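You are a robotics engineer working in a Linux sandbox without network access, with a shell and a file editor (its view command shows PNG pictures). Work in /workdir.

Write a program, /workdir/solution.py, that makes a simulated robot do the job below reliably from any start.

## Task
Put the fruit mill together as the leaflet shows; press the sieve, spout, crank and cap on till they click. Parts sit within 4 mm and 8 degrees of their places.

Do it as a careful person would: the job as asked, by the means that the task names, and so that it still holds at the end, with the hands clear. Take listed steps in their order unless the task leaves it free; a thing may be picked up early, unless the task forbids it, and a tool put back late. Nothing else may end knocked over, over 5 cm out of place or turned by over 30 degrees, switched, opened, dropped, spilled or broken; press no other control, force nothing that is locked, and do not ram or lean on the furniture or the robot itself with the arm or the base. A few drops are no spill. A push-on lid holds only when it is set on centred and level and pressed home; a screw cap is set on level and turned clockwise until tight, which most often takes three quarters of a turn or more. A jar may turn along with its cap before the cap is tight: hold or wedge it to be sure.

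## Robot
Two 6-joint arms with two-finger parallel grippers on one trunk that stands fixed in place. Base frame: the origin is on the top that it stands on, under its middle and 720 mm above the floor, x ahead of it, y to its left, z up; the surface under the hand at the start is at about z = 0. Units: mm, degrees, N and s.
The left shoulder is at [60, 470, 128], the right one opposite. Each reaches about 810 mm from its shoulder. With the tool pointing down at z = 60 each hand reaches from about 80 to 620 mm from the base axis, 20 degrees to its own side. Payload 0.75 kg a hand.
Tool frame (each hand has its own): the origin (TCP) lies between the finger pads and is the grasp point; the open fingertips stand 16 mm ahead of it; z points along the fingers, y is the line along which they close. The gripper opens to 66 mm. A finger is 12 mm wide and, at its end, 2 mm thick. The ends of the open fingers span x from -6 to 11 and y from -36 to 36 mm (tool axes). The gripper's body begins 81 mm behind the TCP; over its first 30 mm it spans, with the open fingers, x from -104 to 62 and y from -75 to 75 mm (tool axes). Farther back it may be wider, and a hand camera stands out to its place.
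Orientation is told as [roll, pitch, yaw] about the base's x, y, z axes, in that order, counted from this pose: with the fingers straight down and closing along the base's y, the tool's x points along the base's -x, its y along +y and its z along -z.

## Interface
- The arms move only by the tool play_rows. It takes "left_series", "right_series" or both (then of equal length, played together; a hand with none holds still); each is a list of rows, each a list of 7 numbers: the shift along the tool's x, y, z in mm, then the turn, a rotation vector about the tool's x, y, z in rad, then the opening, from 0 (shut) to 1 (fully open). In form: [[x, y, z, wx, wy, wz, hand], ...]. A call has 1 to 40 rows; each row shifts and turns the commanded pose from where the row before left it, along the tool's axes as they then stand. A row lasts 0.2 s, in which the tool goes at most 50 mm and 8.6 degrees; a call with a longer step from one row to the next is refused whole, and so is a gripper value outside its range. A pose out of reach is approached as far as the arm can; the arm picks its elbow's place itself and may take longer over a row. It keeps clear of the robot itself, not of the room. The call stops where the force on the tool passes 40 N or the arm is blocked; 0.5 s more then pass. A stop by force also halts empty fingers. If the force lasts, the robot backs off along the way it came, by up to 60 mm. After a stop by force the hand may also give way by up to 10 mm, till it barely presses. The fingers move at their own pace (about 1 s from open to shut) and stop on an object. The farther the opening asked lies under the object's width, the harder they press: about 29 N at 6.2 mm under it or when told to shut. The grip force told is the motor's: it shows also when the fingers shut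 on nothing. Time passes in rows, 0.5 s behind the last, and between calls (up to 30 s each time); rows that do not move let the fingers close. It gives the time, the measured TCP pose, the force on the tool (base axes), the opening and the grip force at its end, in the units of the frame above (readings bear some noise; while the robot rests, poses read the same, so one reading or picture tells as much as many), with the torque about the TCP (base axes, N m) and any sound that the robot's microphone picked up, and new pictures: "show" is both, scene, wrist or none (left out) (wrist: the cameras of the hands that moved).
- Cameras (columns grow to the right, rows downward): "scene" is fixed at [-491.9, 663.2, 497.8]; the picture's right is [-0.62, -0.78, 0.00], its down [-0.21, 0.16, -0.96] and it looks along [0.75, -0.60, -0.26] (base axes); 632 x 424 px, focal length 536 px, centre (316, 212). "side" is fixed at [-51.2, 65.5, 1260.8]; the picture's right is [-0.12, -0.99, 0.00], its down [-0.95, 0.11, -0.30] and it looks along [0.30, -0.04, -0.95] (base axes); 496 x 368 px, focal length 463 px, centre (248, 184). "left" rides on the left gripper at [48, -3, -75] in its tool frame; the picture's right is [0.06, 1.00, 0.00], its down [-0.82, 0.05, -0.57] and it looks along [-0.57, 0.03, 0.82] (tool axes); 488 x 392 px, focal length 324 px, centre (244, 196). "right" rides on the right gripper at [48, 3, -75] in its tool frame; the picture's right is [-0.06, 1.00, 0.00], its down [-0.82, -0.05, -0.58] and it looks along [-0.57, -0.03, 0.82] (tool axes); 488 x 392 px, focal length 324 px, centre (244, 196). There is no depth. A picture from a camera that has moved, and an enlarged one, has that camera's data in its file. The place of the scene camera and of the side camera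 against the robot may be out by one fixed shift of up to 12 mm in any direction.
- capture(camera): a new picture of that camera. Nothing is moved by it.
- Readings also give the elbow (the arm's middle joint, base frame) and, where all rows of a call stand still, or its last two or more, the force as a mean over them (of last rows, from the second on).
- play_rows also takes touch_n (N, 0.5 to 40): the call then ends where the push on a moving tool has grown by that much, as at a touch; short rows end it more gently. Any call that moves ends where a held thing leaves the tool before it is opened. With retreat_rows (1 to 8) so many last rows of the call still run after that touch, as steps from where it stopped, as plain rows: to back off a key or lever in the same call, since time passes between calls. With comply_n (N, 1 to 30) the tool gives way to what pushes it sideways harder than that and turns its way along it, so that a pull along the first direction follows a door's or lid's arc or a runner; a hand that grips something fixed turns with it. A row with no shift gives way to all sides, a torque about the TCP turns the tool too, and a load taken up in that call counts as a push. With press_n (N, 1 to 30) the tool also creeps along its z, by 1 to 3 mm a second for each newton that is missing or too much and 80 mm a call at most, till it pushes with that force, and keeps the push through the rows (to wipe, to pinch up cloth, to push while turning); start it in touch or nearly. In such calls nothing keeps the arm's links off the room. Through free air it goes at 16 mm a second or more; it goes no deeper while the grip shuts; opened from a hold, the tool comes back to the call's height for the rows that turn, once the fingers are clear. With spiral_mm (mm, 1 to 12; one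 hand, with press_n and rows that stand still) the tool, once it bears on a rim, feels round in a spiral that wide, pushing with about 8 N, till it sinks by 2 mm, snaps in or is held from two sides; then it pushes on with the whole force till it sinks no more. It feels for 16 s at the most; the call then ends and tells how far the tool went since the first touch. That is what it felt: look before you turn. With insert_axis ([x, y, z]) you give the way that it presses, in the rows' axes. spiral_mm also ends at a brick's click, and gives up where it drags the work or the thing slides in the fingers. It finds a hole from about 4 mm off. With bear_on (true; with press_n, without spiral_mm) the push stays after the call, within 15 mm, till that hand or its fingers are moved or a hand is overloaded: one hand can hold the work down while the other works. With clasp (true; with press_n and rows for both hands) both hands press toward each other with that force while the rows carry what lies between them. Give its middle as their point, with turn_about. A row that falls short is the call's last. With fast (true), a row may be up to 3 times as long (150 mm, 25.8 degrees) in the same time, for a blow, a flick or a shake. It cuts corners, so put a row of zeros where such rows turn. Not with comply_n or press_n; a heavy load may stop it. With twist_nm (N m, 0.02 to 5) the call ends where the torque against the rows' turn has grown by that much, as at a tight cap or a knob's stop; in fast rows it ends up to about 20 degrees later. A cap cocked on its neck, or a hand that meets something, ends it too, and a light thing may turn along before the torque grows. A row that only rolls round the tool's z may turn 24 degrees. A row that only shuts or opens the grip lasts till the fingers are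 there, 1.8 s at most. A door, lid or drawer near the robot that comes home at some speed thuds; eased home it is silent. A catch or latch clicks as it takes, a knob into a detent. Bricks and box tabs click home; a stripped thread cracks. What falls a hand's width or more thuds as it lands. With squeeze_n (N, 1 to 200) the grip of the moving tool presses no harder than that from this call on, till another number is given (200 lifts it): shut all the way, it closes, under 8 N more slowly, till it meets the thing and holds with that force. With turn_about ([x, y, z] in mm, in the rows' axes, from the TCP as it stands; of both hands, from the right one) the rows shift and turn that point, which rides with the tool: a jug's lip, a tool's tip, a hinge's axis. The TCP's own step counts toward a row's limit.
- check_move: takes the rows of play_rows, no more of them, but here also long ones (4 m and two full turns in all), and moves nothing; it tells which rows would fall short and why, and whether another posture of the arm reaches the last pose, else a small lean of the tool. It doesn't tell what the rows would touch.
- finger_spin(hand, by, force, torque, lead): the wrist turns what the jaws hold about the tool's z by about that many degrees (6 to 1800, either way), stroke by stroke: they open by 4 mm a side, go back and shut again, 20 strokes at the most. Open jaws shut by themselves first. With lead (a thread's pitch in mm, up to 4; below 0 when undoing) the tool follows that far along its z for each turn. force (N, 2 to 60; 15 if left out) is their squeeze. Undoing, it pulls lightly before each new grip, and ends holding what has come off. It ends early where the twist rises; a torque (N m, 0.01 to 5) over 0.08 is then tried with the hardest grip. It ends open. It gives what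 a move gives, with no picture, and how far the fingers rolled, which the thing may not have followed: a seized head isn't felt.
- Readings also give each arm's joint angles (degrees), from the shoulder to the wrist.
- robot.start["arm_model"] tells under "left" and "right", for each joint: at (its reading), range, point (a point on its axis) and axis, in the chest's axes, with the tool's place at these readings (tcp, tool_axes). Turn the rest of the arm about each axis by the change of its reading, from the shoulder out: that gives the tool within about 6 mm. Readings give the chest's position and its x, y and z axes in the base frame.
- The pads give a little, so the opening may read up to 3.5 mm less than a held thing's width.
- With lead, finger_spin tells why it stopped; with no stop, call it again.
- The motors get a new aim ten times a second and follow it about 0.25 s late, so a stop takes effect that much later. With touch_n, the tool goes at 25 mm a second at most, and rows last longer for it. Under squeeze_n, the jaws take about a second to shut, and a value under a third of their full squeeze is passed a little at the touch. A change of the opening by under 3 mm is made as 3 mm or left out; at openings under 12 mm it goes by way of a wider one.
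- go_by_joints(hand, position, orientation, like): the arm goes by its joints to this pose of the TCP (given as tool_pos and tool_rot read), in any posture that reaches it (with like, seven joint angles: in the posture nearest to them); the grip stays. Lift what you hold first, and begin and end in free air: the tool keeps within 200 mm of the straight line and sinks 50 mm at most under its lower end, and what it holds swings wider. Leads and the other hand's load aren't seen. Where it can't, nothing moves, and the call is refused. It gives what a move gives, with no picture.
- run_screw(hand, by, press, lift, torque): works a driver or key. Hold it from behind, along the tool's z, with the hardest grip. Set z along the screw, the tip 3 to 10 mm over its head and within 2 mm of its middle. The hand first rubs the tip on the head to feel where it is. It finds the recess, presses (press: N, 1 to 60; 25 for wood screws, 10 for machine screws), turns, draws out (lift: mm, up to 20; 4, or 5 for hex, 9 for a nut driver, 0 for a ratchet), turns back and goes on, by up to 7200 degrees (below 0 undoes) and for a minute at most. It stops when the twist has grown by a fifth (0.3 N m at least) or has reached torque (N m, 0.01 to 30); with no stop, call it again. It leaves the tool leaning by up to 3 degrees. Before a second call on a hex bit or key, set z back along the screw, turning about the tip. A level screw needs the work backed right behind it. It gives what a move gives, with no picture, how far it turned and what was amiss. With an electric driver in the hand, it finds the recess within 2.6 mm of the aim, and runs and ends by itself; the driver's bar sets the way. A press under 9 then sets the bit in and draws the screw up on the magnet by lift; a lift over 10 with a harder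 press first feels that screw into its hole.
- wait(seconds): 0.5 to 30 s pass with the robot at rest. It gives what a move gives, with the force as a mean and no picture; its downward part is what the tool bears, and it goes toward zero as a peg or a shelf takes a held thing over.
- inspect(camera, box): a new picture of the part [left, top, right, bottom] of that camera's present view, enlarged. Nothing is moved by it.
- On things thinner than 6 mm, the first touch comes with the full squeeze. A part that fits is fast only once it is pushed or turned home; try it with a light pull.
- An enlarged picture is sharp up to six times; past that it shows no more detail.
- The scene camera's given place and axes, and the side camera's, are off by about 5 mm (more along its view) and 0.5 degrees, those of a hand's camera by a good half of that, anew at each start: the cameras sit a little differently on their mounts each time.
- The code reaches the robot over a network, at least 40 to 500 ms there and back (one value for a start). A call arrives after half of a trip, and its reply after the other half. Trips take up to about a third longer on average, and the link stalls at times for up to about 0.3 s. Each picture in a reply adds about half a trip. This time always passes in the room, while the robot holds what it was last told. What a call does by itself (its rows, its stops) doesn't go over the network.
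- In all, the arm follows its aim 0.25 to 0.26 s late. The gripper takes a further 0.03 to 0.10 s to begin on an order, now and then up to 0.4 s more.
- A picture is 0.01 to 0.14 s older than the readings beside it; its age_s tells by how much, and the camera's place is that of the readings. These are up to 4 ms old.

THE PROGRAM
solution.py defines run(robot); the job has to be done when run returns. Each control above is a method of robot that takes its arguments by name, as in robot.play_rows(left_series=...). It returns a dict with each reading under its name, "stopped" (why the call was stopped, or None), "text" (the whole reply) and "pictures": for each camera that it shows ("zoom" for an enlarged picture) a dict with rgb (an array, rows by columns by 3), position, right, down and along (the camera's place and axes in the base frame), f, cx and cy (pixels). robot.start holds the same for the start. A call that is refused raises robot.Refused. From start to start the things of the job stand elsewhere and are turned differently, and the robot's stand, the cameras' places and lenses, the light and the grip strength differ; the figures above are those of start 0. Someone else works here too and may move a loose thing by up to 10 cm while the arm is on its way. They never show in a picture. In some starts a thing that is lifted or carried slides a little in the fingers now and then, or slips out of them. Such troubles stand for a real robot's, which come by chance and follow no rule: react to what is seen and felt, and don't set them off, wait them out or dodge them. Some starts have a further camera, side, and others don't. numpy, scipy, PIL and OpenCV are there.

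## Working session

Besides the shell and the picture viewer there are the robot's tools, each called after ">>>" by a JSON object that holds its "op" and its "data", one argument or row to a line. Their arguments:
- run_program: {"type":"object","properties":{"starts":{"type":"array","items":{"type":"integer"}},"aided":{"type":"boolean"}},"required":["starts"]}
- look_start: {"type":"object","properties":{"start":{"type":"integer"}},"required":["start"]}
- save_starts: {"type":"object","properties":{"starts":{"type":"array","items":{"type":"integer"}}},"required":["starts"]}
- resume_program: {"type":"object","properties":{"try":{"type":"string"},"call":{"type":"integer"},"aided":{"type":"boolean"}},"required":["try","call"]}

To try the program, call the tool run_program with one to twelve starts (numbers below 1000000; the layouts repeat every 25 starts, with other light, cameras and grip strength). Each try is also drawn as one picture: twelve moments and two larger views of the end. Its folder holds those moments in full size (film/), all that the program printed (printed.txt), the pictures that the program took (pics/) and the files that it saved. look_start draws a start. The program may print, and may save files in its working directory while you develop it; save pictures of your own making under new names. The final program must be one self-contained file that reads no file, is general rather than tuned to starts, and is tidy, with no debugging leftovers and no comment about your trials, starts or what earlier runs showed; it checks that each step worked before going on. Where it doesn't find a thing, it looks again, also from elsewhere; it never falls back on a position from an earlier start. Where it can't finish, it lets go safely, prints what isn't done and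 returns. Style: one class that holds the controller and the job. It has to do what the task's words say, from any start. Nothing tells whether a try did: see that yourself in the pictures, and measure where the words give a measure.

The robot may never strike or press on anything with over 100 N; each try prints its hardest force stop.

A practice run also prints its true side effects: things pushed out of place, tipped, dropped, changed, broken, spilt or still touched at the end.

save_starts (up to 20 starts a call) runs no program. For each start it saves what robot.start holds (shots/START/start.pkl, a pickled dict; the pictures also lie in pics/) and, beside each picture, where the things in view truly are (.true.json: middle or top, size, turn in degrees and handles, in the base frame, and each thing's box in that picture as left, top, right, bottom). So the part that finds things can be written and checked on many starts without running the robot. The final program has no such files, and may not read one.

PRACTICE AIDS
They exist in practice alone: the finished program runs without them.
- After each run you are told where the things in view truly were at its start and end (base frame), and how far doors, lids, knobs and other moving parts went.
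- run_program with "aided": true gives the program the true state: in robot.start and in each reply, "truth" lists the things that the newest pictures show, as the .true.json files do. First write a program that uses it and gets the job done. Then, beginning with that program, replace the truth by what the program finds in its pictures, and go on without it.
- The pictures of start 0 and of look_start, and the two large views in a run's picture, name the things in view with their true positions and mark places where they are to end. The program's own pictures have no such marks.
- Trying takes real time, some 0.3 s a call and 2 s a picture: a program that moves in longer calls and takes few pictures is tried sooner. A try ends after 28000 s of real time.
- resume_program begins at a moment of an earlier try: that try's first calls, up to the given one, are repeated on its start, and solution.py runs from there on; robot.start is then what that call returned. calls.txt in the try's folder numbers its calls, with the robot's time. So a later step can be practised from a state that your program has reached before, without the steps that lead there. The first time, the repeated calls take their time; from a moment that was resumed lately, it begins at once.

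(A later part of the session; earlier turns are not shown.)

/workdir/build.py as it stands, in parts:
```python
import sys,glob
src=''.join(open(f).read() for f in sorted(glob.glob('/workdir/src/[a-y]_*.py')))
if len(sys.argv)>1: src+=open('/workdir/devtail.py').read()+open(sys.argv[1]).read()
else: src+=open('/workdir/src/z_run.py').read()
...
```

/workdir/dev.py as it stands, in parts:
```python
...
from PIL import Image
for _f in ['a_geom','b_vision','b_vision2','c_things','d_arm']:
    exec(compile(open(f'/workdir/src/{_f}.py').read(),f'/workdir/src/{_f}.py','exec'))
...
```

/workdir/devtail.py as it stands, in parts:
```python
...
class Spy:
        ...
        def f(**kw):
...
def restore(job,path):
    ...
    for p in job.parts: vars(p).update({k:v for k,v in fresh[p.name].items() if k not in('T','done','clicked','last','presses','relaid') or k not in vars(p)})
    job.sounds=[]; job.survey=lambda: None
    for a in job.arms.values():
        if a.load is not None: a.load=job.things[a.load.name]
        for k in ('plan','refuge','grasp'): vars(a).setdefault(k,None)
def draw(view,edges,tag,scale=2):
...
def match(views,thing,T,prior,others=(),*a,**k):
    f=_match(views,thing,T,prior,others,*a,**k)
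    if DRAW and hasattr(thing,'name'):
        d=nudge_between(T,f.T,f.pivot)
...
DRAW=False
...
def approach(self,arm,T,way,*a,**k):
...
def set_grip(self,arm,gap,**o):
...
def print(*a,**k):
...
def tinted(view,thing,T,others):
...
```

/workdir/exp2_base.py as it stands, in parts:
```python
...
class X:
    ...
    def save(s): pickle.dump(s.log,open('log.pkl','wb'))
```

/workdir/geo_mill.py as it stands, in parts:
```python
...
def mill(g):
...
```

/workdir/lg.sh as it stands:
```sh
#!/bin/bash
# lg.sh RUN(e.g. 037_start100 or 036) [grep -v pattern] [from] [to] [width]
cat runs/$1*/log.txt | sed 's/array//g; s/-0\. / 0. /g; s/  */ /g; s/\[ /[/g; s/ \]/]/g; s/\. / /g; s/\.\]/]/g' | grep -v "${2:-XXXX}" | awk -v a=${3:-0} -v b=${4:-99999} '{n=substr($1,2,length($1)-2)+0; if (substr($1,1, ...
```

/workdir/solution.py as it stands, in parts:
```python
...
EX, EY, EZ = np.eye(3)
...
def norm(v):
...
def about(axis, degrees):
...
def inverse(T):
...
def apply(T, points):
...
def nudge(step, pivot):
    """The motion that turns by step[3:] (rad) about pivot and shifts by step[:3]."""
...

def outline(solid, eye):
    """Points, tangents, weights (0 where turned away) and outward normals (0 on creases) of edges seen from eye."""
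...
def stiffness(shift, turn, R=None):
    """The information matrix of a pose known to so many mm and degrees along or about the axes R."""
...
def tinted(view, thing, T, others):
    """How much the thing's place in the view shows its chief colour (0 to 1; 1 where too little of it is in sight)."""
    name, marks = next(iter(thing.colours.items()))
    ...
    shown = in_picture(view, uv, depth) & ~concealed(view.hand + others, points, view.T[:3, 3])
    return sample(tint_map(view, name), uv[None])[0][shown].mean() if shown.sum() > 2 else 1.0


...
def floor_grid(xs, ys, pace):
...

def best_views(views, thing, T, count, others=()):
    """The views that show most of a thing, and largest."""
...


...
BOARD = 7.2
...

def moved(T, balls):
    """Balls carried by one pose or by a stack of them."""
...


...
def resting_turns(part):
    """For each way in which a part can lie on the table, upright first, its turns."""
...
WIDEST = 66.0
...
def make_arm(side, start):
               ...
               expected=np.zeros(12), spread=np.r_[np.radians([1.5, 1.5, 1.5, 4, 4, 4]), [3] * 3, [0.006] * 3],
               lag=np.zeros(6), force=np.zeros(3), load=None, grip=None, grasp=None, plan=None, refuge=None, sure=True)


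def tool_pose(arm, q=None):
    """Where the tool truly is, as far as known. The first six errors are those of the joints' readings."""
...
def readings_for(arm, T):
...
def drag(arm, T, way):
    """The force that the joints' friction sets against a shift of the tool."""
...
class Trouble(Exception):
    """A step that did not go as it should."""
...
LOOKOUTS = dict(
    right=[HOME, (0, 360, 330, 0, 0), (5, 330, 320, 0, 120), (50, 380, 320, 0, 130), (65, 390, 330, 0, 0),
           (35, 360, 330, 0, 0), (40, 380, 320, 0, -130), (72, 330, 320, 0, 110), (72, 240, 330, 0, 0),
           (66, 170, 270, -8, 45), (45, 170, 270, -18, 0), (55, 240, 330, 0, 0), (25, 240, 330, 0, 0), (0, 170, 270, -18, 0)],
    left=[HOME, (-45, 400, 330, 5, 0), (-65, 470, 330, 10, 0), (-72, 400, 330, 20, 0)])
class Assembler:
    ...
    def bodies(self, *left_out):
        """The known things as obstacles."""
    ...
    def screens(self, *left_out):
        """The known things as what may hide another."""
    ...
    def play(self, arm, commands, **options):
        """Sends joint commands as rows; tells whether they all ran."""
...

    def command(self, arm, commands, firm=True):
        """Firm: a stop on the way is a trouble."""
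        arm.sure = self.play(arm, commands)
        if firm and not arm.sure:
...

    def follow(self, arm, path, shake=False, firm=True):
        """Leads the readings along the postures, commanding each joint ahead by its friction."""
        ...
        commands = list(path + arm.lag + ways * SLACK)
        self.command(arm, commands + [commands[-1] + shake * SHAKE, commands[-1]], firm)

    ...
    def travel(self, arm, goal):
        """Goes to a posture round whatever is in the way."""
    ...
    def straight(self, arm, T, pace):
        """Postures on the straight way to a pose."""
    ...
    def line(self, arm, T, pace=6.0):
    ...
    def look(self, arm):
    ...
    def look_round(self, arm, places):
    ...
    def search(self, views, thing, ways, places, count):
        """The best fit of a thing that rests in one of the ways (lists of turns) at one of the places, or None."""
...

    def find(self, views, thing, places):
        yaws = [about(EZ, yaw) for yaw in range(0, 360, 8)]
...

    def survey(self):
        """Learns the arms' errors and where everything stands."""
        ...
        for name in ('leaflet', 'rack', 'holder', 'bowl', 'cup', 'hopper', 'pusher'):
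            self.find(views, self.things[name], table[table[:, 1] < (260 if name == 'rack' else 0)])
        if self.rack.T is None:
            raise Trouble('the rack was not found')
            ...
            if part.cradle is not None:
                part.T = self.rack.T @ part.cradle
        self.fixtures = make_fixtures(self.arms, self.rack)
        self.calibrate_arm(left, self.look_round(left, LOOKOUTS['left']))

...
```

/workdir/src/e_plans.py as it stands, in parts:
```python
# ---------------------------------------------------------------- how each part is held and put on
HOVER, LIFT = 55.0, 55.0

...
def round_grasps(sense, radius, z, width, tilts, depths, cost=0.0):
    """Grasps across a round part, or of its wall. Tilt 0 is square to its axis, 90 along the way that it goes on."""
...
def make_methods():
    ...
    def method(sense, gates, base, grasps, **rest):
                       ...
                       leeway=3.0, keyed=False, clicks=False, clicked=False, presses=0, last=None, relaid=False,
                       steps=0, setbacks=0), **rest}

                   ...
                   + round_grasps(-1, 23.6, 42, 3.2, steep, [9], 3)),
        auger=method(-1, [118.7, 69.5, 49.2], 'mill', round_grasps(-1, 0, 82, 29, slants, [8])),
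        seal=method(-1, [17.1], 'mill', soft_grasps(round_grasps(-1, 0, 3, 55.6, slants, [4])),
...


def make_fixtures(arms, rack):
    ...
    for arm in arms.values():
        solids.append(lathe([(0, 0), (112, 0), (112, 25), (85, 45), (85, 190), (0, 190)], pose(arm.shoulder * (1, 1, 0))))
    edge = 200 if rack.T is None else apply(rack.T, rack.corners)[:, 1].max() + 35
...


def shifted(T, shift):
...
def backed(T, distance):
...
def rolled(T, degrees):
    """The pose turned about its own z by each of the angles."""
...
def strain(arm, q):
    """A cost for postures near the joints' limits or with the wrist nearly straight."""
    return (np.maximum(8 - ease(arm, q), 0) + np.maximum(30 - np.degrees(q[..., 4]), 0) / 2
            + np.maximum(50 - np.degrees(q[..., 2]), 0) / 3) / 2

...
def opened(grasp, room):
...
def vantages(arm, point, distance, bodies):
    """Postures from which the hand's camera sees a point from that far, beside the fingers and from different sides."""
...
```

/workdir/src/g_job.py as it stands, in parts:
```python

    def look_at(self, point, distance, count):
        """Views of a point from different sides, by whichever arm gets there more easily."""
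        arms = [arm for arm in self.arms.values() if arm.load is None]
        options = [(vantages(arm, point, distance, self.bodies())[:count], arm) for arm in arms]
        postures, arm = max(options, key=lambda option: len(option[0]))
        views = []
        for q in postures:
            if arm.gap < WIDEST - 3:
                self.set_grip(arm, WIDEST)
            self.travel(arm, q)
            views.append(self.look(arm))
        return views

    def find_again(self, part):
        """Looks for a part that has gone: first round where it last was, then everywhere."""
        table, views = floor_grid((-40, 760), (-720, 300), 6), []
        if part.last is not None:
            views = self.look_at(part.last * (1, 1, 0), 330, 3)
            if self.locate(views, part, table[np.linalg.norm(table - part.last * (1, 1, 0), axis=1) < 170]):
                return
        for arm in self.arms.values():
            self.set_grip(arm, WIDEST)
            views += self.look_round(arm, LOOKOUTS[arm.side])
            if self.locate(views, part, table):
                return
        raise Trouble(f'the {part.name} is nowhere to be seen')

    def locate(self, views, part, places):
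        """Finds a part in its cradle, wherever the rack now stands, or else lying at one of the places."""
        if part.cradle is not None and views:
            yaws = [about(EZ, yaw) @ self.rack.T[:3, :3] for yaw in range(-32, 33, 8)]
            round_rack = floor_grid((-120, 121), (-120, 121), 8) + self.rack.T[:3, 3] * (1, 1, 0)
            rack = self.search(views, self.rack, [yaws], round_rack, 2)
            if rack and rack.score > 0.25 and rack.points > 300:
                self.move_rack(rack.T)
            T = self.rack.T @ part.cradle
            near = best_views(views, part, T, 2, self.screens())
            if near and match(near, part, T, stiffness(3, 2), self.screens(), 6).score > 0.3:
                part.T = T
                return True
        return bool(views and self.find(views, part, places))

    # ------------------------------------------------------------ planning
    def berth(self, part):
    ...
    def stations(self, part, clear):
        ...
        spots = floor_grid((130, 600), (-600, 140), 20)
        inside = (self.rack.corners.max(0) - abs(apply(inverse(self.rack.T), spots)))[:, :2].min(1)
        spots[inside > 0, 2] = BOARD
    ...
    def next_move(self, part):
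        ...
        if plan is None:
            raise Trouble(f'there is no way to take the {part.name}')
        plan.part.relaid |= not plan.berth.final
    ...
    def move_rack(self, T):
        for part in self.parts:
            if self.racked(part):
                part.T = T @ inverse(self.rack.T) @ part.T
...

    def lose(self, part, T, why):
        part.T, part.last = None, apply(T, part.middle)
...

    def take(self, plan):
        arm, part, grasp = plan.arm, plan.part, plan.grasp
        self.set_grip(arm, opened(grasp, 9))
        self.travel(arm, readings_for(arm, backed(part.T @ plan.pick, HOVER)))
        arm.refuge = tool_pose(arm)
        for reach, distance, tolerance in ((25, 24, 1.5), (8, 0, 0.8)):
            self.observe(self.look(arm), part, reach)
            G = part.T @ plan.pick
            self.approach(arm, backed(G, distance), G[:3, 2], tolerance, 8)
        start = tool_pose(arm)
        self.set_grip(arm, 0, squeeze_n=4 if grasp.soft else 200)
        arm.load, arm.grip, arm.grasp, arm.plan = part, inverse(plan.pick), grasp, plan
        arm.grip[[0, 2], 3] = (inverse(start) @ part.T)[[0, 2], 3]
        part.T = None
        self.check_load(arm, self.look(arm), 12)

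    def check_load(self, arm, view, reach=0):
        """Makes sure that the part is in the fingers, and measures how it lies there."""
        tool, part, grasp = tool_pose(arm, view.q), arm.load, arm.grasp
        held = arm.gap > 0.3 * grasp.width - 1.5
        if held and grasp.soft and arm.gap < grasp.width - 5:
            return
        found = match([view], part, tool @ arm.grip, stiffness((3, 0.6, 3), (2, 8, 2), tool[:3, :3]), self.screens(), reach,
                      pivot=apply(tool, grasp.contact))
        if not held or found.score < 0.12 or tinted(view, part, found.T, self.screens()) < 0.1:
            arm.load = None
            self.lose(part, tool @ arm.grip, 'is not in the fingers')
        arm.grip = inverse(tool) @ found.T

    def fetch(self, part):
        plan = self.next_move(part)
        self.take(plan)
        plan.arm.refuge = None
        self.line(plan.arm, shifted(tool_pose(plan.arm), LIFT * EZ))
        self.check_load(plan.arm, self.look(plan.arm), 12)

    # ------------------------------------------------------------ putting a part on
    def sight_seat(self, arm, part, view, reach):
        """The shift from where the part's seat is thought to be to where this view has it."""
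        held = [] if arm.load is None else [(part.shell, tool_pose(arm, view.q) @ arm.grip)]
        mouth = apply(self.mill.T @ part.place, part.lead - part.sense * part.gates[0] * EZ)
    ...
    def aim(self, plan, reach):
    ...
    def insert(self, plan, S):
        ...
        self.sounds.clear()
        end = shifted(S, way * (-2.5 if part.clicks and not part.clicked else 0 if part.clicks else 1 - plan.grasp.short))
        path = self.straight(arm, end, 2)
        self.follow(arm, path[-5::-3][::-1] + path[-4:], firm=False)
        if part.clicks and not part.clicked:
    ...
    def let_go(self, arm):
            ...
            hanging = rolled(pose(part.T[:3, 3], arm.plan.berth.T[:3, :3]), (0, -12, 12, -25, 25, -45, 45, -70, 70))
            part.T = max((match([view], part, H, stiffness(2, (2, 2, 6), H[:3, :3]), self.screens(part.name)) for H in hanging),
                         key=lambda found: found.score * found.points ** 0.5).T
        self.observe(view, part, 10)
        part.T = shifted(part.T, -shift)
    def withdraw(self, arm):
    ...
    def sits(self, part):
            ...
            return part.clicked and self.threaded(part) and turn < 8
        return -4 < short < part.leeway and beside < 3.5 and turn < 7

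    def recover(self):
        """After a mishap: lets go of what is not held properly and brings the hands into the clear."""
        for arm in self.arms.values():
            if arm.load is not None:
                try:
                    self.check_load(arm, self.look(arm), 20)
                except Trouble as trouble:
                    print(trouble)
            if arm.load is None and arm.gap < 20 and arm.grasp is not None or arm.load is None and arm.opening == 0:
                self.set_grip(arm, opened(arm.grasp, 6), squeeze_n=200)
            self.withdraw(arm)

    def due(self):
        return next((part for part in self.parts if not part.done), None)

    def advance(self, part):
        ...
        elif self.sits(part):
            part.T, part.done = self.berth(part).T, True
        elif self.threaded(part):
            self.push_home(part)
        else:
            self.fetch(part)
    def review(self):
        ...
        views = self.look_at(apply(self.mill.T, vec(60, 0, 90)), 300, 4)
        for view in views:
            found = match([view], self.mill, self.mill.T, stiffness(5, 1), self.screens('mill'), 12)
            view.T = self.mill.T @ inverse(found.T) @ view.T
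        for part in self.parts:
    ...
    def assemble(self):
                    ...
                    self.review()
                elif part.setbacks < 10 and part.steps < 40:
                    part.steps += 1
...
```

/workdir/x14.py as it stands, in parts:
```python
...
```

```bash
cd /workdir; python3 - <<'E'
def sub(path,old,new,cnt=1):
    s=open(path).read(); assert old in s,(path,old[:60]); open(path,'w').write(s.replace(old,new,cnt))
def span(path,a,b,new):
    s=open(path).read(); i=s.index(a); j=s.index(b,i); open(path,'w').write(s[:i]+new+s[j:])
A,V,C,D,E,F,G=('/workdir/src/'+n+'.py' for n in ('a_geom','b_vision2','c_things','d_arm','e_plans','f_job','g_job'))
sub(A,'def outline(solid, eye):','''def placed(solid, T):
    return Bag(**{**vars(solid), 'at': T @ solid.at, 'back': inverse(T @ solid.at), 'centre': apply(T, solid.centre)})


def outline(solid, eye):''')
sub(V,'''    """How much the thing's place in the view shows its chief colour (0 to 1; 1 where too little of it is in sight)."""''',
'''    """How much the thing's place in the view shows its chief colour (0 to 1; 1 where that tells nothing)."""''')
sub(V,"if shown.sum() > 2 else 1.0","if shown.sum() > 2 and name != 'white' else 1.0")
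sub(D,"refuge=None, sure=True)","refuge=None, sure=True,\n               shunned=[])")
sub(E,'''    """A cost for postures near the joints' limits or with the wrist nearly straight."""''','''    """A cost for postures near the joints' limits, with the wrist nearly straight, or like one that gave trouble."""''')
sub(E,"np.maximum(50 - np.degrees(q[..., 2]), 0) / 3) / 2","np.maximum(50 - np.degrees(q[..., 2]), 0) / 3) / 2 + sum(4 * (abs(q - s).max(-1) < 0.4) for s in arm.shunned)")
sub(E,"(112, 0), (112, 25), (85, 45), (85, 190)","(112, 0), (112, 25), (98, 45), (98, 190)")
sub(E,"steps=0, setbacks=0)","steps=0, setbacks=0, pushes=0, beyond=1.0)")
sub(E,"round_grasps(-1, 0, 82, 29, slants, [8])),","round_grasps(-1, 0, 82, 29, slants, [8]), beyond=3.5, leeway=7),")
sub(F,"def follow(self, arm, path, shake=False, firm=True):","def follow(self, arm, path, shake=False, firm=True, **options):")
sub(F,"commands[-1]], firm)","commands[-1]], firm, **options)")
sub(F,"def command(self, arm, commands, firm=True):","def command(self, arm, commands, firm=True, **options):")
sub(F,"arm.sure = self.play(arm, commands)","arm.sure = self.play(arm, commands, **options)")
span(F,"    def find(self, views, thing, places):","    def survey(self):",'''    def grounded(self, places, *left_out):
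        """The places at the height of the board or the vessel's floor that lies there."""
        places = np.array(places)
        for thing in self.things.values():
            if thing.T is not None and thing.name not in left_out:
                if thing.name in ('mill', 'rack', 'holder'):
                    places[footing(thing, places) > 0, 2] = BOARD
                elif thing.name in ('bowl', 'cup') and thing.T[2, 2] > 0.95:
                    places[np.linalg.norm((places - thing.T[:3, 3])[:, :2], axis=1) < 0.55 * thing.radius, 2] = thing.T[2, 3] + 4
        return places

    def find(self, views, thing, places):
        """The best fit of a thing that rests at one of the places, or None."""
        if thing.place is not None:
            return self.search(views, thing, resting_turns(thing), self.grounded(places, thing.name), 3)
        for board in (self.mill, self.rack):
            if board.T is not None and board is not thing:
                places = places[footing(board, places) < -40]
        return self.search(views, thing, [[about(EZ, yaw) for yaw in range(0, 360, 8)]], places, 3)

''')
sub(F,'''            self.find(views, self.things[name], table[table[:, 1] < (260 if name == 'rack' else 0)])
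''','''            found = self.find(views, self.things[name], table[table[:, 1] < (260 if name == 'rack' else 0)])
            self.things[name].T = found and found.T
''')
sub(F,'''                part.T = self.rack.T @ part.cradle
        self.fixtures''','''                part.T = self.rack.T @ part.cradle
        self.sight_rack(best_views(views, self.rack, self.rack.T, 4), 8, apply(self.rack.T, self.rack.middle))
        self.fixtures''')
sub(C,"def moved(T, balls):",'''def footing(thing, places):
    """How far inside a thing's board each of the places lies."""
    P, board = apply(inverse(thing.T), places), thing.solids[0].points
    return np.minimum(P - board.min(0), board.max(0) - P)[:, :2].min(1)


def moved(T, balls):''')
span(G,"    def look_at(self, point, distance, count):","    # ------------------------------------------------------------ planning",'''    def look_at(self, point, distance, count):
        """Views of a point from different sides, by whichever arm gets there more easily."""
        arms = [arm for arm in self.arms.values() if arm.load is None]
        options = [(vantages(arm, point, distance, self.bodies())[:count], arm) for arm in arms]
        postures, arm = max(options, key=lambda option: len(option[0]))
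        self.open_hand(arm)
        views = []
        for q in postures:
            self.travel(arm, q)
            views.append(view := self.look(arm))
            found = match([view], self.mill, self.mill.T, stiffness(5, 1), self.screens('mill'), 12)
            if found.score > 0.25 and found.points > 150:
                view.T = self.mill.T @ inverse(found.T) @ view.T
        return views

    def open_hand(self, arm):
        if arm.opening < 1:
            self.set_grip(arm, WIDEST)

    def find_again(self, part):
        """Looks for a part that has gone: first round where it last was, then everywhere."""
        table, views, last = floor_grid((-40, 760), (-720, 300), 6), [], part.last
        part.last = None
        if last is not None:
            views = self.look_at(last * (1, 1, 0.5), 330, 3)
            if self.locate(views, part, around(table, last, 170)):
                return
        for arm in self.arms.values():
            self.open_hand(arm)
            views += self.look_round(arm, LOOKOUTS[arm.side])
            if self.locate(views, part, table):
                return
        raise Trouble(f'the {part.name} is nowhere to be seen')

    def expected(self, views, part):
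        """The fits of a part where it may well be: in its cradle, or on the way to its seat."""
        berth, others = self.berth(part), self.screens(part.name)
        poses = [shifted(T, -d * berth.way) for T in rolled(berth.T, range(-75, 76, 25) if part.keyed else [0])
                 for d in (np.arange(0, part.run, 7) if part.cradle is not None else [0])] * (part is self.due())
        for T in poses + ([] if part.cradle is None else [self.rack.T @ part.cradle]):
            near = best_views(views, part, T, 3, others)
            if near and np.mean([tinted(view, part, T, others) for view in near]) > 0.2:
                found = match(near, part, T, stiffness(4, 5), others, 6)
                found.colour = np.mean([tinted(view, part, found.T, others) for view in near])
                yield found

    def locate(self, views, part, places):
        """Finds a part in the views; what is doubtful is looked at from nearer by."""
        if part.cradle is not None:
            yaws = [about(EZ, yaw) @ self.rack.T[:3, :3] for yaw in range(-32, 33, 8)]
            rack = self.search(views, self.rack, [yaws], around(floor_grid((0, 700), (-400, 400), 8), self.rack.T[:3, 3], 130), 2)
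            if rack and rack.score > 0.25 and rack.points > 300 and norm(rack.T[:3, 3] - self.rack.T[:3, 3]) > 10:
                self.move_rack(rack.T)
        for enough in (0.33, 0.24):
            fits = [f for f in [*self.expected(views, part), self.find(views, part, places)] if f and f.score > 0.14]
            found = max(fits, key=lambda f: f.score * min(f.points, 150) * min(f.colour, 0.4), default=None)
            if found is None:
                return False
            if found.score > enough and found.colour > 0.2:
                part.T = found.T
                return True
            if enough > 0.3:
                middle = apply(found.T, part.middle)
                views, places = self.look_at(middle, 240, 3), around(places, middle, 60)
        return False

''')
sub(V,"def best_views(",'''def around(places, middle, radius):
    return places[np.linalg.norm((places - middle)[:, :2], axis=1) < radius]


def best_views(''')
sub(G,"inside = (self.rack.corners.max(0) - abs(apply(inverse(self.rack.T), spots)))[:, :2].min(1)","inside = footing(self.rack, spots)")
sub(G,"            raise Trouble(f'there is no way to take the {part.name}')","            self.lose(part, part.T, 'cannot be taken where it lies')")
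span(G,"    def lose(self, part, T, why):","    def take(self, plan):",'''    def sight_rack(self, views, reach, pivot):
        """Corrects the place of the rack together with the parts in it."""
        racked = [part for part in self.parts if self.racked(part)]
        solids = self.rack.solids + [placed(s, inverse(self.rack.T) @ part.T) for part in racked for s in part.solids]
        found = match(views, Bag(solids=solids), self.rack.T, stiffness((12, 12, 3), (0.4, 0.4, 1.5)),
                      self.screens('rack', *(part.name for part in racked)), reach, pivot=pivot)
        if found.score > 0.18:
            self.move_rack(found.T)
        return found.score > 0.18

    def lose(self, part, T, why):
        part.T, part.last = None, apply(T, part.middle)
        raise Trouble(f'the {part.name} {why}')

    def shows(self, view, part, found):
        return found.score > 0.15 and tinted(view, part, found.T, self.screens(part.name)) > 0.15

    def observe(self, view, part, reach):
        """Corrects the place of a resting part by one view."""
        tries = [(part.T, stiffness((8, 8, 1.5), (1, 1, 1 if abs(part.T[2, 2]) > 0.95 else 6)), reach)]
        if part.T[2, 3] > 90:
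            tries = [(part.T, stiffness((2, 2, 6), (3, 3, 10), part.T[:3, :3]), reach)]
        if self.racked(part) and self.sight_rack([view], reach, part.T[:3, 3]):
            tries.insert(0, (part.T, stiffness((1, 1, 3), (1.5, 1.5, 5), part.T[:3, :3]), min(reach, 8)))
        for T, prior, reach in tries:
            found = match([view], part, T, prior, self.screens(part.name), reach)
            if self.shows(view, part, found):
                part.T = found.T
                return
        self.lose(part, part.T, 'is not where it was seen')

''')
span(G,"    def take(self, plan):","    # ------------------------------------------------------------ putting a part on",'''    def take(self, plan):
        arm, part, grasp = plan.arm, plan.part, plan.grasp
        self.set_grip(arm, opened(grasp, 9))
        self.travel(arm, readings_for(arm, backed(part.T @ plan.pick, HOVER)))
        arm.refuge, rack = tool_pose(arm), self.rack.T
        for reach, distance, tolerance in ((42 if part.T[2, 3] < 90 else 20, 24, 1.5), (8, 0, 0.8)):
            self.observe(self.look(arm), part, reach)
            G = part.T @ plan.pick
            self.approach(arm, backed(G, distance), G[:3, 2], tolerance, 8)
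        start = tool_pose(arm)
        self.set_grip(arm, 0, squeeze_n=4 if grasp.soft else 200)
        arm.load, arm.grip, arm.grasp, arm.plan = part, inverse(plan.pick), grasp, plan
        arm.grip[[0, 2], 3] = (inverse(start) @ part.T)[[0, 2], 3]
        part.T = None
        if norm(self.rack.T[:3, 3] - rack[:3, 3]) < 15:
            self.move_rack(rack)
        if not self.check_load(arm, self.look(arm), 12) and abs(arm.gap - grasp.width + 1) > 2.5:
            self.leave(arm, 'was not taken properly')

    def leave(self, arm, why):
        """Opens the fingers on a part that rests on something."""
        part, arm.load = arm.load, None
        self.set_grip(arm, opened(arm.grasp, 6), squeeze_n=200)
        self.lose(part, tool_pose(arm) @ arm.grip, why)

    def check_load(self, arm, view, reach=0):
        """Makes sure that something is in the fingers; tells whether the view shows how the part lies there."""
        tool, part, grasp = tool_pose(arm, view.q), arm.load, arm.grasp
        felt = arm.gap > max(0.6, 0.3 * grasp.width)
        if felt and grasp.soft and arm.gap < grasp.width - 5:
            return True
        if felt or grasp.width < 5:
            pivot, prior = apply(tool, grasp.contact), stiffness((3, 0.6, 3), (2, 8, 2), tool[:3, :3])
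            for angles, least in (([0], 0.2), ((0, 12, -12, 25, -25, 40, -40, 60, -60), 0.15)):
                poses = [nudge(np.r_[0, 0, 0, np.radians(a) * tool[:3, 1]], pivot) @ tool @ arm.grip for a in angles]
                fits = [match([view], part, T, prior, self.screens(), max(reach, 20 * (len(poses) > 1)), pivot=pivot) for T in poses]
                fits = [(f.score - abs(a) / 600, f.T) for f, a in zip(fits, angles) if self.shows(view, part, f)]
                score, T = max(fits, key=lambda fit: fit[0], default=(0, None))
                if score > least:
                    arm.grip = inverse(tool) @ T
                    return True
        if not felt:
            arm.load = None
            self.lose(part, tool @ arm.grip, 'is not in the fingers')
        return False

    def fetch(self, part):
        plan = self.next_move(part)
        self.take(plan)
        arm, low = plan.arm, tool_pose(plan.arm)
        refuge, arm.refuge = arm.refuge, None
        self.line(arm, shifted(low, LIFT * EZ))
        if not self.check_load(arm, self.look(arm), 12):
            self.line(arm, low)
            arm.refuge = refuge
            self.leave(arm, 'does not lie well in the fingers')

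''')
sub(G,"0 if part.clicks else 1 - plan.grasp.short))","0 if part.clicks else part.beyond - plan.grasp.short))")
sub(G,"path[-5::-3][::-1] + path[-4:], firm=False)","path[-5::-3][::-1] + path[-4:], firm=False, touch_n=min(20 + 1.2 * drag(arm, S, way), 38))")
span(G,"            part.T = max((match([view], part, H,","        self.observe(view, part, 10)",'''            fits = [match([view], part, H, stiffness(2, (2, 2, 6), H[:3, :3]), self.screens(part.name)) for H in hanging]
            part.T = max(fits, key=lambda f: f.score * f.points ** 0.5 * tinted(view, part, f.T, self.screens(part.name))).T
''')
sub(G,"        self.take(plan)\n        self.insert(plan, self.aim(plan, 0))","        self.take(plan)\n        part.pushes += 1\n        self.insert(plan, self.aim(plan, 0))")
sub(G,"return -4 < short < part.leeway and","return -4 < short < (3 if part.pushes < 2 else part.leeway) and")
span(G,"    def recover(self):","    def due(self):",'''    def recover(self):
        """After a mishap: learns what the hands still hold and brings them into the clear."""
        for arm in self.arms.values():
            arm.shunned.append(arm.q)
            if arm.load is not None:
                try:
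                    self.check_load(arm, self.look(arm), 20)
                except Trouble as trouble:
                    print(trouble)
            if arm.load is None and arm.opening == 0:
                self.set_grip(arm, opened(arm.grasp, 6), squeeze_n=200)
            self.withdraw(arm)

''')
sub(G,'''            part.T, part.done = self.berth(part).T, True
        elif self.threaded''','''            part.T, part.done = self.berth(part).T, True
            for arm in self.arms.values():
                arm.shunned.clear()
        elif self.threaded''')
span(G,"        for view in views:\n            found = match([view], self.mill, self.mill.T, stiffness(5, 1), self.screens('mill'), 12)\n            view.T","        for part in self.parts:\n            found = match(views","")
sub('/workdir/devtail.py',"for k in ('plan','refuge','grasp'): vars(a).setdefault(k,None)","vars(a).setdefault('shunned',[])")
sub('/workdir/devtail.py',"if DRAW and hasattr(thing,'name'):","if not hasattr(thing,'name'): thing.name='loaded'\n    if DRAW and views:")
sub('/workdir/devtail.py',"    job.sounds=[]; job.survey","    for t in (job.mill,job.rack): t.middle=t.middle\n    job.sounds=[]; job.survey")
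E
sed -i "s/part.setbacks < 10/part.setbacks < SETBACKS/" src/g_job.py; sed -i 's/^HOVER, LIFT = 55.0, 55.0/HOVER, LIFT = 55.0, 55.0\nSETBACKS = 10/' src/e_plans.py; echo "SETBACKS=5" >> x14.py; python3 build.py x14.py; python3 -m pyflakes solution.py 2>/dev/null | head
```

```text
(no output)
```

>>> {"op": "run_program", "data": {
  "starts": [100,101,102,103]
}}

```text
start 100: the program ran to its end; ended at 1645 s after 702 calls; force stops 13, the hardest at 40 N; side effects: none; picture: runs/038_start100/film.png
truly, at the start (base frame, mm): pulp bowl middle [463.0, -277.0, 24.0], turned 107.0 degrees; peel cup middle [222.0, -488.0, 26.0], turned -63.0 degrees; auger middle [173.0, -11.0, 40.0], turned -88.0 degrees; mill seal middle [332.0, 85.0, 40.0], turned -5.0 degrees; brass collar middle [324.0, 29.0, 40.0], turned -117.0 degrees; hopper middle [584.0, -547.0, 37.0], turned -8.0 degrees; pusher middle [186.0, -245.0, 49.0], turned 77.0 degrees; cone sieve middle [246.0, 49.0, 40.0], turned 96.0 degrees; peel spout middle [259.0, -51.0, 40.0], turned 96.0 degrees; crank middle [386.0, -38.0, 41.0], turned 8.0 degrees; crank cap middle [402.0, 49.0, 40.0], turned 101.0 degrees; hopper holder middle [425.0, -505.0, 11.0], turned -90.0 degrees; leaflet middle [634.0, 502.0, 133.0], turned -90.0 degrees; press handle middle [415.0, 312.0, 17.0], turned -90.0 degrees; drain disc middle [330.0, 322.0, 13.0], turned -90.0 degrees; washer middle [245.0, 332.0, 19.0], turned -90.0 degrees
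truly, at the end (base frame, mm): pulp bowl middle [356.0, -265.0, 32.0], turned 12.0 degrees; peel cup middle [356.0, -342.0, 34.0], turned 65.0 degrees; auger middle [355.0, -206.0, 104.0], turned -141.0 degrees; mill seal middle [355.0, -217.0, 104.0], turned 90.0 degrees; brass collar middle [318.0, 26.0, 40.0], turned -69.0 degrees; hopper middle [584.0, -547.0, 37.0], turned -8.0 degrees; pusher middle [186.0, -245.0, 49.0], turned 77.0 degrees; cone sieve middle [230.0, -571.0, 22.0], turned -73.0 degrees; peel spout middle [254.0, -53.0, 40.0], turned -82.0 degrees; crank middle [380.0, -39.0, 41.0], turned 8.0 degrees; crank cap middle [396.0, 47.0, 40.0], turned -82.0 degrees; washer middle [245.0, 332.0, 19.0], turned -90.0 degrees; drain disc middle [330.0, 322.0, 13.0], turned -90.0 degrees; hopper holder middle [425.0, -505.0, 11.0], turned -90.0 degrees; press basket middle [295.0, 687.0, 38.0], turned -90.0 degrees; spindle middle [335.0, 207.0, 65.0], turned -90.0 degrees
[214] the sieve does not lie well in the fingers
[407] the sieve does not go on
[561] the sieve does not go on
[578] the right arm was stopped: stopped in row 8 (right hand): the force on
[688] the right arm was stopped: stopped in row 10 (right hand): the force o
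[700] the sieve is not where it was seen
Not done: sieve, spout, collar, crank, cap, hopper, pusher
calls 702 real 1284

start 101: the program ran to its end; ended at 2452 s after 1173 calls; force stops 0; side effects: none; picture: runs/038_start101/film.png
truly, at the start (base frame, mm): pulp bowl middle [266.0, -413.0, 24.0], turned 37.0 degrees; peel cup middle [225.0, -215.0, 26.0], turned 86.0 degrees; auger middle [168.0, 90.0, 40.0], turned -99.0 degrees; mill seal middle [343.0, 154.0, 40.0], turned -16.0 degrees; brass collar middle [324.0, 100.0, 40.0], turned -128.0 degrees; hopper middle [431.0, -201.0, 37.0], turned 151.0 degrees; pusher middle [176.0, -283.0, 49.0], turned -174.0 degrees; cone sieve middle [251.0, 135.0, 40.0], turned 85.0 degrees; peel spout middle [245.0, 35.0, 40.0], turned 84.0 degrees; crank middle [372.0, 22.0, 41.0], turned -4.0 degrees; crank cap middle [405.0, 104.0, 40.0], turned 90.0 degrees; drying rack middle [296.0, 81.0, 17.0], turned -94.0 degrees; spindle middle [335.0, 257.0, 65.0], turned -90.0 degrees; wing nut middle [250.0, 254.0, 19.0], turned -90.0 degrees; hopper holder middle [425.0, -455.0, 11.0], turned -90.0 degrees; wing nut middle [415.0, 254.0, 19.0], turned -90.0 degrees
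truly, at the end (base frame, mm): pulp bowl middle [354.0, -214.0, 32.0], turned 95.0 degrees; peel cup middle [356.0, -292.0, 34.0], turned 116.0 degrees; auger middle [355.0, -156.0, 104.0], turned 180.0 degrees; mill seal middle [355.0, -167.0, 104.0], turned 0.0 degrees; brass collar middle [355.0, -94.0, 104.0], turned -180.0 degrees; hopper middle [355.0, -137.0, 168.0], turned 83.0 degrees; pusher middle [355.0, -137.0, 186.0], turned -168.0 degrees; cone sieve middle [355.0, -214.0, 105.0], turned 177.0 degrees; peel spout middle [355.0, -264.0, 105.0], turned 7.0 degrees; crank middle [355.0, -56.0, 72.0], turned -20.0 degrees; crank cap middle [355.0, -63.0, 104.0], turned -9.0 degrees; washer middle [245.0, 382.0, 19.0], turned -90.0 degrees; spindle middle [335.0, 257.0, 65.0], turned -90.0 degrees; drain disc middle [330.0, 372.0, 13.0], turned -90.0 degrees; hopper holder middle [425.0, -455.0, 11.0], turned -90.0 degrees; washer middle [245.0, 317.0, 19.0], turned -90.0 degrees
[390] a pose is beyond the left arm
[392] the left arm was stopped: stopped in row 6 (left hand): the held thing
[393] the crank is not in the fingers
Not done: pusher
calls 1173 real 1331

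start 102: the program ran to its end; ended at 2147 s after 1069 calls; force stops 0; side effects: none; picture: runs/038_start102/film.png
truly, at the start (base frame, mm): pulp bowl middle [239.0, -186.0, 24.0], turned 175.0 degrees; peel cup middle [260.0, -396.0, 26.0], turned -135.0 degrees; auger middle [145.0, -4.0, 40.0], turned -85.0 degrees; mill seal middle [298.0, 101.0, 40.0], turned -2.0 degrees; brass collar middle [294.0, 44.0, 40.0], turned -113.0 degrees; hopper middle [524.0, -532.0, 37.0], turned 33.0 degrees; pusher middle [181.0, -358.0, 49.0], turned -162.0 degrees; cone sieve middle [214.0, 61.0, 40.0], turned 99.0 degrees; peel spout middle [233.0, -39.0, 40.0], turned 99.0 degrees; crank middle [359.0, -19.0, 41.0], turned 11.0 degrees; crank cap middle [371.0, 69.0, 40.0], turned 104.0 degrees; drain disc middle [330.0, 322.0, 13.0], turned -90.0 degrees; hopper holder middle [425.0, -505.0, 11.0], turned -90.0 degrees; spindle middle [335.0, 207.0, 65.0], turned -90.0 degrees; press handle middle [415.0, 312.0, 17.0], turned -90.0 degrees; press basket middle [295.0, 687.0, 38.0], turned -90.0 degrees
truly, at the end (base frame, mm): pulp bowl middle [354.0, -265.0, 32.0], turned -137.0 degrees; peel cup middle [356.0, -342.0, 34.0], turned -6.0 degrees; auger middle [355.0, -206.0, 104.0], turned 180.0 degrees; mill seal middle [355.0, -217.0, 104.0], turned -179.0 degrees; brass collar middle [355.0, -144.0, 104.0], turned -180.0 degrees; hopper middle [355.0, -187.0, 168.0], turned 150.0 degrees; pusher middle [355.0, -188.0, 186.0], turned 27.0 degrees; cone sieve middle [355.0, -264.0, 105.0], turned 0.0 degrees; peel spout middle [355.0, -314.0, 105.0], turned 13.0 degrees; crank middle [358.0, -106.0, 72.0], turned -178.0 degrees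; crank cap middle [355.0, -113.0, 104.0], turned -179.0 degrees; drain disc middle [330.0, 322.0, 13.0], turned -90.0 degrees; hopper holder middle [425.0, -505.0, 11.0], turned -90.0 degrees; spindle middle [335.0, 207.0, 65.0], turned -90.0 degrees; press handle middle [415.0, 312.0, 17.0], turned -90.0 degrees; washer middle [245.0, 267.0, 19.0], turned -90.0 degrees
[340] the crank is not where it was seen
[488] a pose is beyond the right arm
Not done: pusher
calls 1069 real 1234

start 103: the program ran to its end; ended at 442 s after 166 calls; force stops 0; side effects: none; picture: runs/038_start103/film.png
truly, at the start (base frame, mm): pulp bowl middle [134.0, -261.0, 24.0], turned -14.0 degrees; peel cup middle [249.0, -198.0, 26.0], turned 95.0 degrees; auger middle [217.0, 22.0, 40.0], turned -94.0 degrees; mill seal middle [385.0, 101.0, 40.0], turned -11.0 degrees; brass collar middle [371.0, 46.0, 40.0], turned -122.0 degrees; hopper middle [414.0, -481.0, 45.0], turned -53.0 degrees; pusher middle [457.0, -374.0, 49.0], turned 165.0 degrees; cone sieve middle [295.0, 74.0, 40.0], turned 90.0 degrees; peel spout middle [298.0, -27.0, 40.0], turned 90.0 degrees; crank middle [426.0, -27.0, 41.0], turned 2.0 degrees; crank cap middle [451.0, 58.0, 40.0], turned 95.0 degrees; spindle middle [335.0, 207.0, 65.0], turned -90.0 degrees; drying rack middle [344.0, 25.0, 17.0], turned -88.0 degrees; wing nut middle [250.0, 204.0, 19.0], turned -90.0 degrees; wing nut middle [415.0, 204.0, 19.0], turned -90.0 degrees; washer middle [245.0, 267.0, 19.0], turned -90.0 degrees
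truly, at the end (base frame, mm): pulp bowl middle [354.0, -264.0, 32.0], turned -121.0 degrees; peel cup middle [356.0, -342.0, 34.0], turned -75.0 degrees; auger middle [355.0, -205.0, 104.0], turned -64.0 degrees; mill seal middle [355.0, -221.0, 104.0], turned 165.0 degrees; brass collar middle [372.0, 46.0, 40.0], turned -28.0 degrees; hopper middle [414.0, -481.0, 45.0], turned -53.0 degrees; pusher middle [457.0, -374.0, 49.0], turned 165.0 degrees; cone sieve middle [296.0, 74.0, 40.0], turned 92.0 degrees; peel spout middle [299.0, -26.0, 40.0], turned 92.0 degrees; crank middle [426.0, -27.0, 41.0], turned 2.0 degrees; crank cap middle [451.0, 57.0, 40.0], turned -88.0 degrees; washer middle [245.0, 332.0, 19.0], turned -90.0 degrees; hopper holder middle [416.0, -501.0, 11.0], turned -114.0 degrees; drain disc middle [330.0, 322.0, 13.0], turned -90.0 degrees; spindle middle [335.0, 207.0, 65.0], turned -90.0 degrees; press handle middle [415.0, 312.0, 17.0], turned -90.0 degrees
[164] there is no way to push the seal home
[164] there is no way to push the seal home
[164] there is no way to push the seal home
[164] there is no way to push the seal home
[164] there is no way to push the seal home
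Not done: seal, sieve, spout, collar, crank, cap, hopper, pusher
calls 166 real 255
```

```bash
cd /workdir; cat > ev.sh <<'E'
#!/bin/bash
# ev.sh RUN from to [width]
./lg.sh $1 "\] match\|tint\|approach\|to go\|grip\|checkpoint\|engaged\|after at\|PUT\|seated\|SURVEY" ${2:-0} ${3:-99999} 400 | sed 's/ pick z.* STATION/ STATION/; s/ pick z.*//; s/REPLY //; s/stopped in row [0-9]* //; s/(the readings.*//' | cut -c1-${4:-110}
E
chmod +x ev.sh; ./ev.sh 038_start101 180 640 | awk 'NR<52'; echo; ./lg.sh 038_start100 "tint\|approach\|checkpoint\|match mill" 196 245 130 | grep -v "match sieve 0\.0"
```

```text
[203] SITS seal True [2.8 0.8 0.8] False
[203] sieve: right cost 5.4 g0.0 w39.8 d8.0
[232] None heard: snap
[233] press -5 5 6 3 10 17 17 19 19! -2 side [0.42 -4.8] drag 7
[237] SITS sieve True [0.6 0.3 0.5] True
[237] spout: right cost 3.0 g0.0 w31.2 d6.0
[272] None heard: snap
[273] press 3 3 4 7 10 12 16 18 21! -2 side [-2.68 -2.3] drag 6
[277] SITS spout True [2.7 1.8 0.6] True
[277] collar: left cost 7.2 g1.8 w23.4 d1.5
[305] SITS collar True [0.7 0.8 0.3] False
[305] crank: right cost 8.8 g0.0 w6 d5.0
[373] None heard: snap
[374] press 15 13 14 14 13 12 16 8 16 18 18 25! 8 side [10.08 -2.5] drag 15
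[378] SITS crank False [0.9 0.2 71.2] True
[378] crank: left cost 20.2 g3.8 w22 d2.5
[390] TROUBLE a pose is beyond the left arm
[392] (left hand): the held thing left the tool; the commanded pose is now the measured one stopped in row 6 (
[392] TROUBLE the left arm was stopped: (left hand): the held thing left the tool; the commanded pose is now t
[393] TROUBLE the crank is not in the fingers
[394] FIND AGAIN crank [375.68 -37.49 91.14]
[403] FOUND crank [361 -55 72] [0 -1 0]
[403] SITS crank True [1.2 0.6 2.6] True
[403] cap: left cost 11.5 g2.5 w21.2 d2.5
[434] None heard: snap
[435] press 21 11 12 18 0! -7 side [3.5 12.3] drag 27
[439] SITS cap True [3.4 2.1 0.8] True
[439] hopper: right cost 1.5 g0.0 w3.6 d7.5
[465] SITS hopper True [-0.5 1.5 0.4] False
[465] pusher: right cost 4.7 g2.5 w24.6 d6.0
[496] SITS pusher False [8.5 0.5 0.6] False
[496] pusher: right cost 1.5 g0.0 w24.6 d6.0
[513] SITS pusher False [8.2 0.7 0.4] False
[513] pusher: right cost 1.9 g0.0 w24.6 d6.0
[530] SITS pusher False [8.3 0.5 0.8] False
[530] pusher: right cost 2.0 g0.0 w24.6 d6.0
[553] SITS pusher False [8.1 0.1 0.7] False
[553] pusher: right cost 2.0 g0.0 w24.6 d6.0
[573] SITS pusher False [8.3 0.1 0.8] False
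[573] pusher: right cost 2.0 g0.0 w24.6 d6.0
[593] SITS pusher False [8.3 0.1 0.7] False
[593] pusher: right cost 2.0 g0.0 w24.6 d6.0
[610] SITS pusher False [8.3 0.4 0.3] False
[610] pusher: right cost 1.9 g0.0 w24.6 d6.0
[625] SITS pusher False [8.3 0.4 0.7] False
[625] pusher: right cost 2.0 g0.0 w24.6 d6.0

[200] match loaded 0.38 311 [-0.1 -0.1 0] [0 0.1 0]
[200] match sieve 0.38 237 [0 -0.1 0] [-0.1 0 0]
[209] grip 0 -> 38.7 33.0
[210] match sieve 0.15 199 [-0.1 0.8 2.7] [1.9 0.3 0.7]
[210] match sieve 0.15 199 [-0.1 0.8 2.7] [1.9 0.3 0.7]
[210] match sieve 0.12 189 [0.1 0 4.4] [2.4 0.2 -1.2]
[210] match sieve 0.11 156 [0 -0.5 0.9] [-0.9 -0.3 0.7]
[210] match sieve 0.17 112 [0.1 0.5 -4] [-4.1 -0.7 0.4]
[210] match sieve 0.14 110 [0 2.4 -3.6] [2.4 -0.5 1.3]
[210] match sieve 0.11 112 [0.2 1.3 0.4] [-1.2 0 0.2]
[212] match sieve 0.14 203 [-0.1 0.6 0] [0.2 0 -0.4]
[212] match sieve 0.14 203 [-0.1 0.6 0] [0.2 0 -0.4]
[212] match sieve 0.1 187 [0.3 -0.7 2.1] [0.4 0.2 -0.1]
[212] match sieve 0.1 166 [0.1 -0.6 -0.7] [-2.4 -0.3 -0.9]
[212] match sieve 0.14 120 [0.5 -0.1 -3.6] [-7 -0.7 0.5]
[214] grip 51.8 -> 51.4 0.1
[214] TROUBLE the sieve does not lie well in the fingers
[215] FIND AGAIN sieve [223.91 46.07 39.78]
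[222] match rack 0.29 1332 [3.5 0.3 -5.8] [-1.1 1.3 0.4]
[222] match rack 0.11 1481 [-1.3 -1.3 -1.3] [0.2 0.2 0.9]
[222] match sieve 0.29 74 [4.2 3.6 -2.8] [-1 0.1 6.2]
[222] match sieve 0.23 64 [4.7 3 -2.5] [-6.1 0 4]
[222] match sieve 0.18 92 [-0.5 1.7 -3.5] [-3.5 0 -2.6]
[222] match sieve 0.13 100 [1.2 1.6 -2.8] [-4.2 0 -1.9]
[222] match sieve 0.11 102 [1.9 1.9 -3] [-4.1 0 -3.5]
[222] match sieve 0.11 118 [-4.1 -0.3 -2.2] [-1.9 0 4.4]
[222] match sieve 0.13 121 [-4.3 0.4 -4.3] [-4.3 0 3.5]
[222] match sieve 0.12 121 [-4.4 0.6 -4.8] [-4.9 0 4.1]
[222] match sieve 0.13 126 [-3.7 1.7 -7.1] [-6.3 0 3.4]
[222] match sieve 0.2 881 [-0.1 -1.6 -0.9] [-0.2 0 -0.2]
[222] match sieve 0.16 1032 [0.3 -2.6 0.3] [0.3 0 7.2]
[222] match sieve 0.11 899 [-11.6 -4.8 -1.2] [1 0.1 3]
[222] match sieve 0.11 635 [14.4 -0.9 -2.7] [-0.1 0.6 4.6]
[223] grip 66.0 -> 66.0 0.1
[231] match sieve 0.24 962 [-2.4 -1.8 0] [-0.8 -0.1 1.1]
[231] match sieve 0.11 989 [2.6 -3.8 3.4] [-4.3 -1 -1.4]
[231] FOUND sieve [236 46 42] [0.15 -0.99 0.01]
[231] sieve: right cost 4.1 g2.5 w39.8 d8.0 pick z[0 0.2 -1] x[0.1 -1 -0.2] put z[0 0.2 -1] x[0 -1 -0.2]
[232] grip 57.8 -> 58.0 0.1
[234] match loaded 0.28 359 [-0.7 0.3 0.6] [0.3 -0.1 -0.4]
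[234] match sieve 0.34 250 [0 0.1 -0.2] [0.4 0.1 -0.1]
[243] match loaded 0.31 244 [-1.8 -1 0.1] [0 0 0.4]
[243] match sieve 0.37 173 [0 0 -0] [0 0 -0]
```

```bash
cd /workdir; ./lg.sh 038_start100 "tint\|checkpoint\|match sieve 0\.[01]" 244 285 130 | head -32; ls runs/038_start100/pics | awk -F_ '$1>=200 && $1<=262' | tr '\n' ' '; python3 - <<'E'
import glob
from PIL import Image,ImageDraw
fs=[sorted(glob.glob('/workdir/runs/038_start100/o_0200_sieve*'))[0]]+sorted(glob.glob('/workdir/runs/038_start100/o_021[02]_sieve*'))+sorted(glob.glob('/workdir/runs/038_start100/o_02[5-6]*_sieve*'))[2:4]+sorted(glob.glob('/workdir/runs/038_start101/o_0496_pusher*'))
W=Image.new('RGB',(1380,740))
for k,f in enumerate(fs):
    i=Image.open(f).rotate(180).crop((150,180,826,724)).resize((460,370),Image.LANCZOS); ImageDraw.Draw(i).text((2,2),f.split('/')[-1],fill=(0,255,0)); W.paste(i,(k%3*460,k//3*370))
W.save('/workdir/pics/m.png')
E
```

```text
[251] approach 11.9/-9.0 13.2/-8.7 12.7/-8.3 9.7/-7.8 10.2/-8.3 9.9/-3.9 10.1/-6.1 10.1/-5.0
[252] grip 0 -> 36.6 33.1
[253] match sieve 0.21 121 [-0.4 0 -1] [1.1 -0.2 0.6]
[255] match sieve 0.2 122 [-0.1 0.3 -0.1] [0.5 0.1 0.5]
[255] match sieve 0.2 122 [-0.1 0.3 -0.1] [0.5 0.1 0.5]
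[255] match sieve 0.22 104 [0.4 -0.3 -1] [0.4 0.7 -1.2]
[255] PUT sieve final
[257] match sieve 0.26 105 [0.1 0.8 -0.1] [0.8 0.1 0]
[257] match mill 0.26 213 [-0.4 0.2 0.1] [0.1 0.1 0]
[257] to go 98.1
[262] approach 3.6/3.2 3.6/2.4 3.2/1.9 3.5/2.6 3.0/1.2
[263] match sieve 0.25 102 [0.2 -0.3 -0.2] [-0.8 0.2 0.5]
[263] match mill 0.27 138 [-0.6 -0.1 0.5] [0.1 0.1 0]
[263] to go 20.7
[267] approach 3.5/4.0 3.7/2.6 4.1/2.1 4.5/2.5
[269] match sieve 0.32 101 [-0.1 -1 0.2] [2.6 -0.1 -0.3]
[269] match mill 0.39 122 [-0.6 -0.1 0.8] [0.1 0.1 0]
[269] to go 14.6
[273] approach 4.0/3.5 3.9/3.3 3.9/3.4 4.3/4.0
[275] match sieve 0.33 99 [0.1 -0.8 0.4] [-0.3 0.1 0.9]
[275] match mill 0.43 112 [-0.3 0 0.8] [0.1 0.1 0]
[275] to go 12.7
[279] approach 3.7/-1.1 3.3/1.8 3.5/1.6 3.8/1.6
[281] match sieve 0.33 99 [-0.4 0.8 -0.4] [1.3 -0.4 -1.3]
[281] match mill 0.45 106 [-0.5 0.2 0.6] [0.1 0.1 0]
[281] to go 12.3
[285] approach 2.2/2.2 2.4/1.7 2.5/2.1 2.5/1.6
207_right.json 207_right.png 209_right.json 209_right.png 211_right.json 211_right.png 216_right.json 216_right.png 219_right.json 219_right.png 224_right.json 224_right.png 228_right.json 228_right.png 237_right.json 237_right.png 248_right.json 248_right.png 251_right.json 251_right.png 257_left.json 257_left.png 259_left.json 259_left.png 262_left.json 262_left.png 
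```

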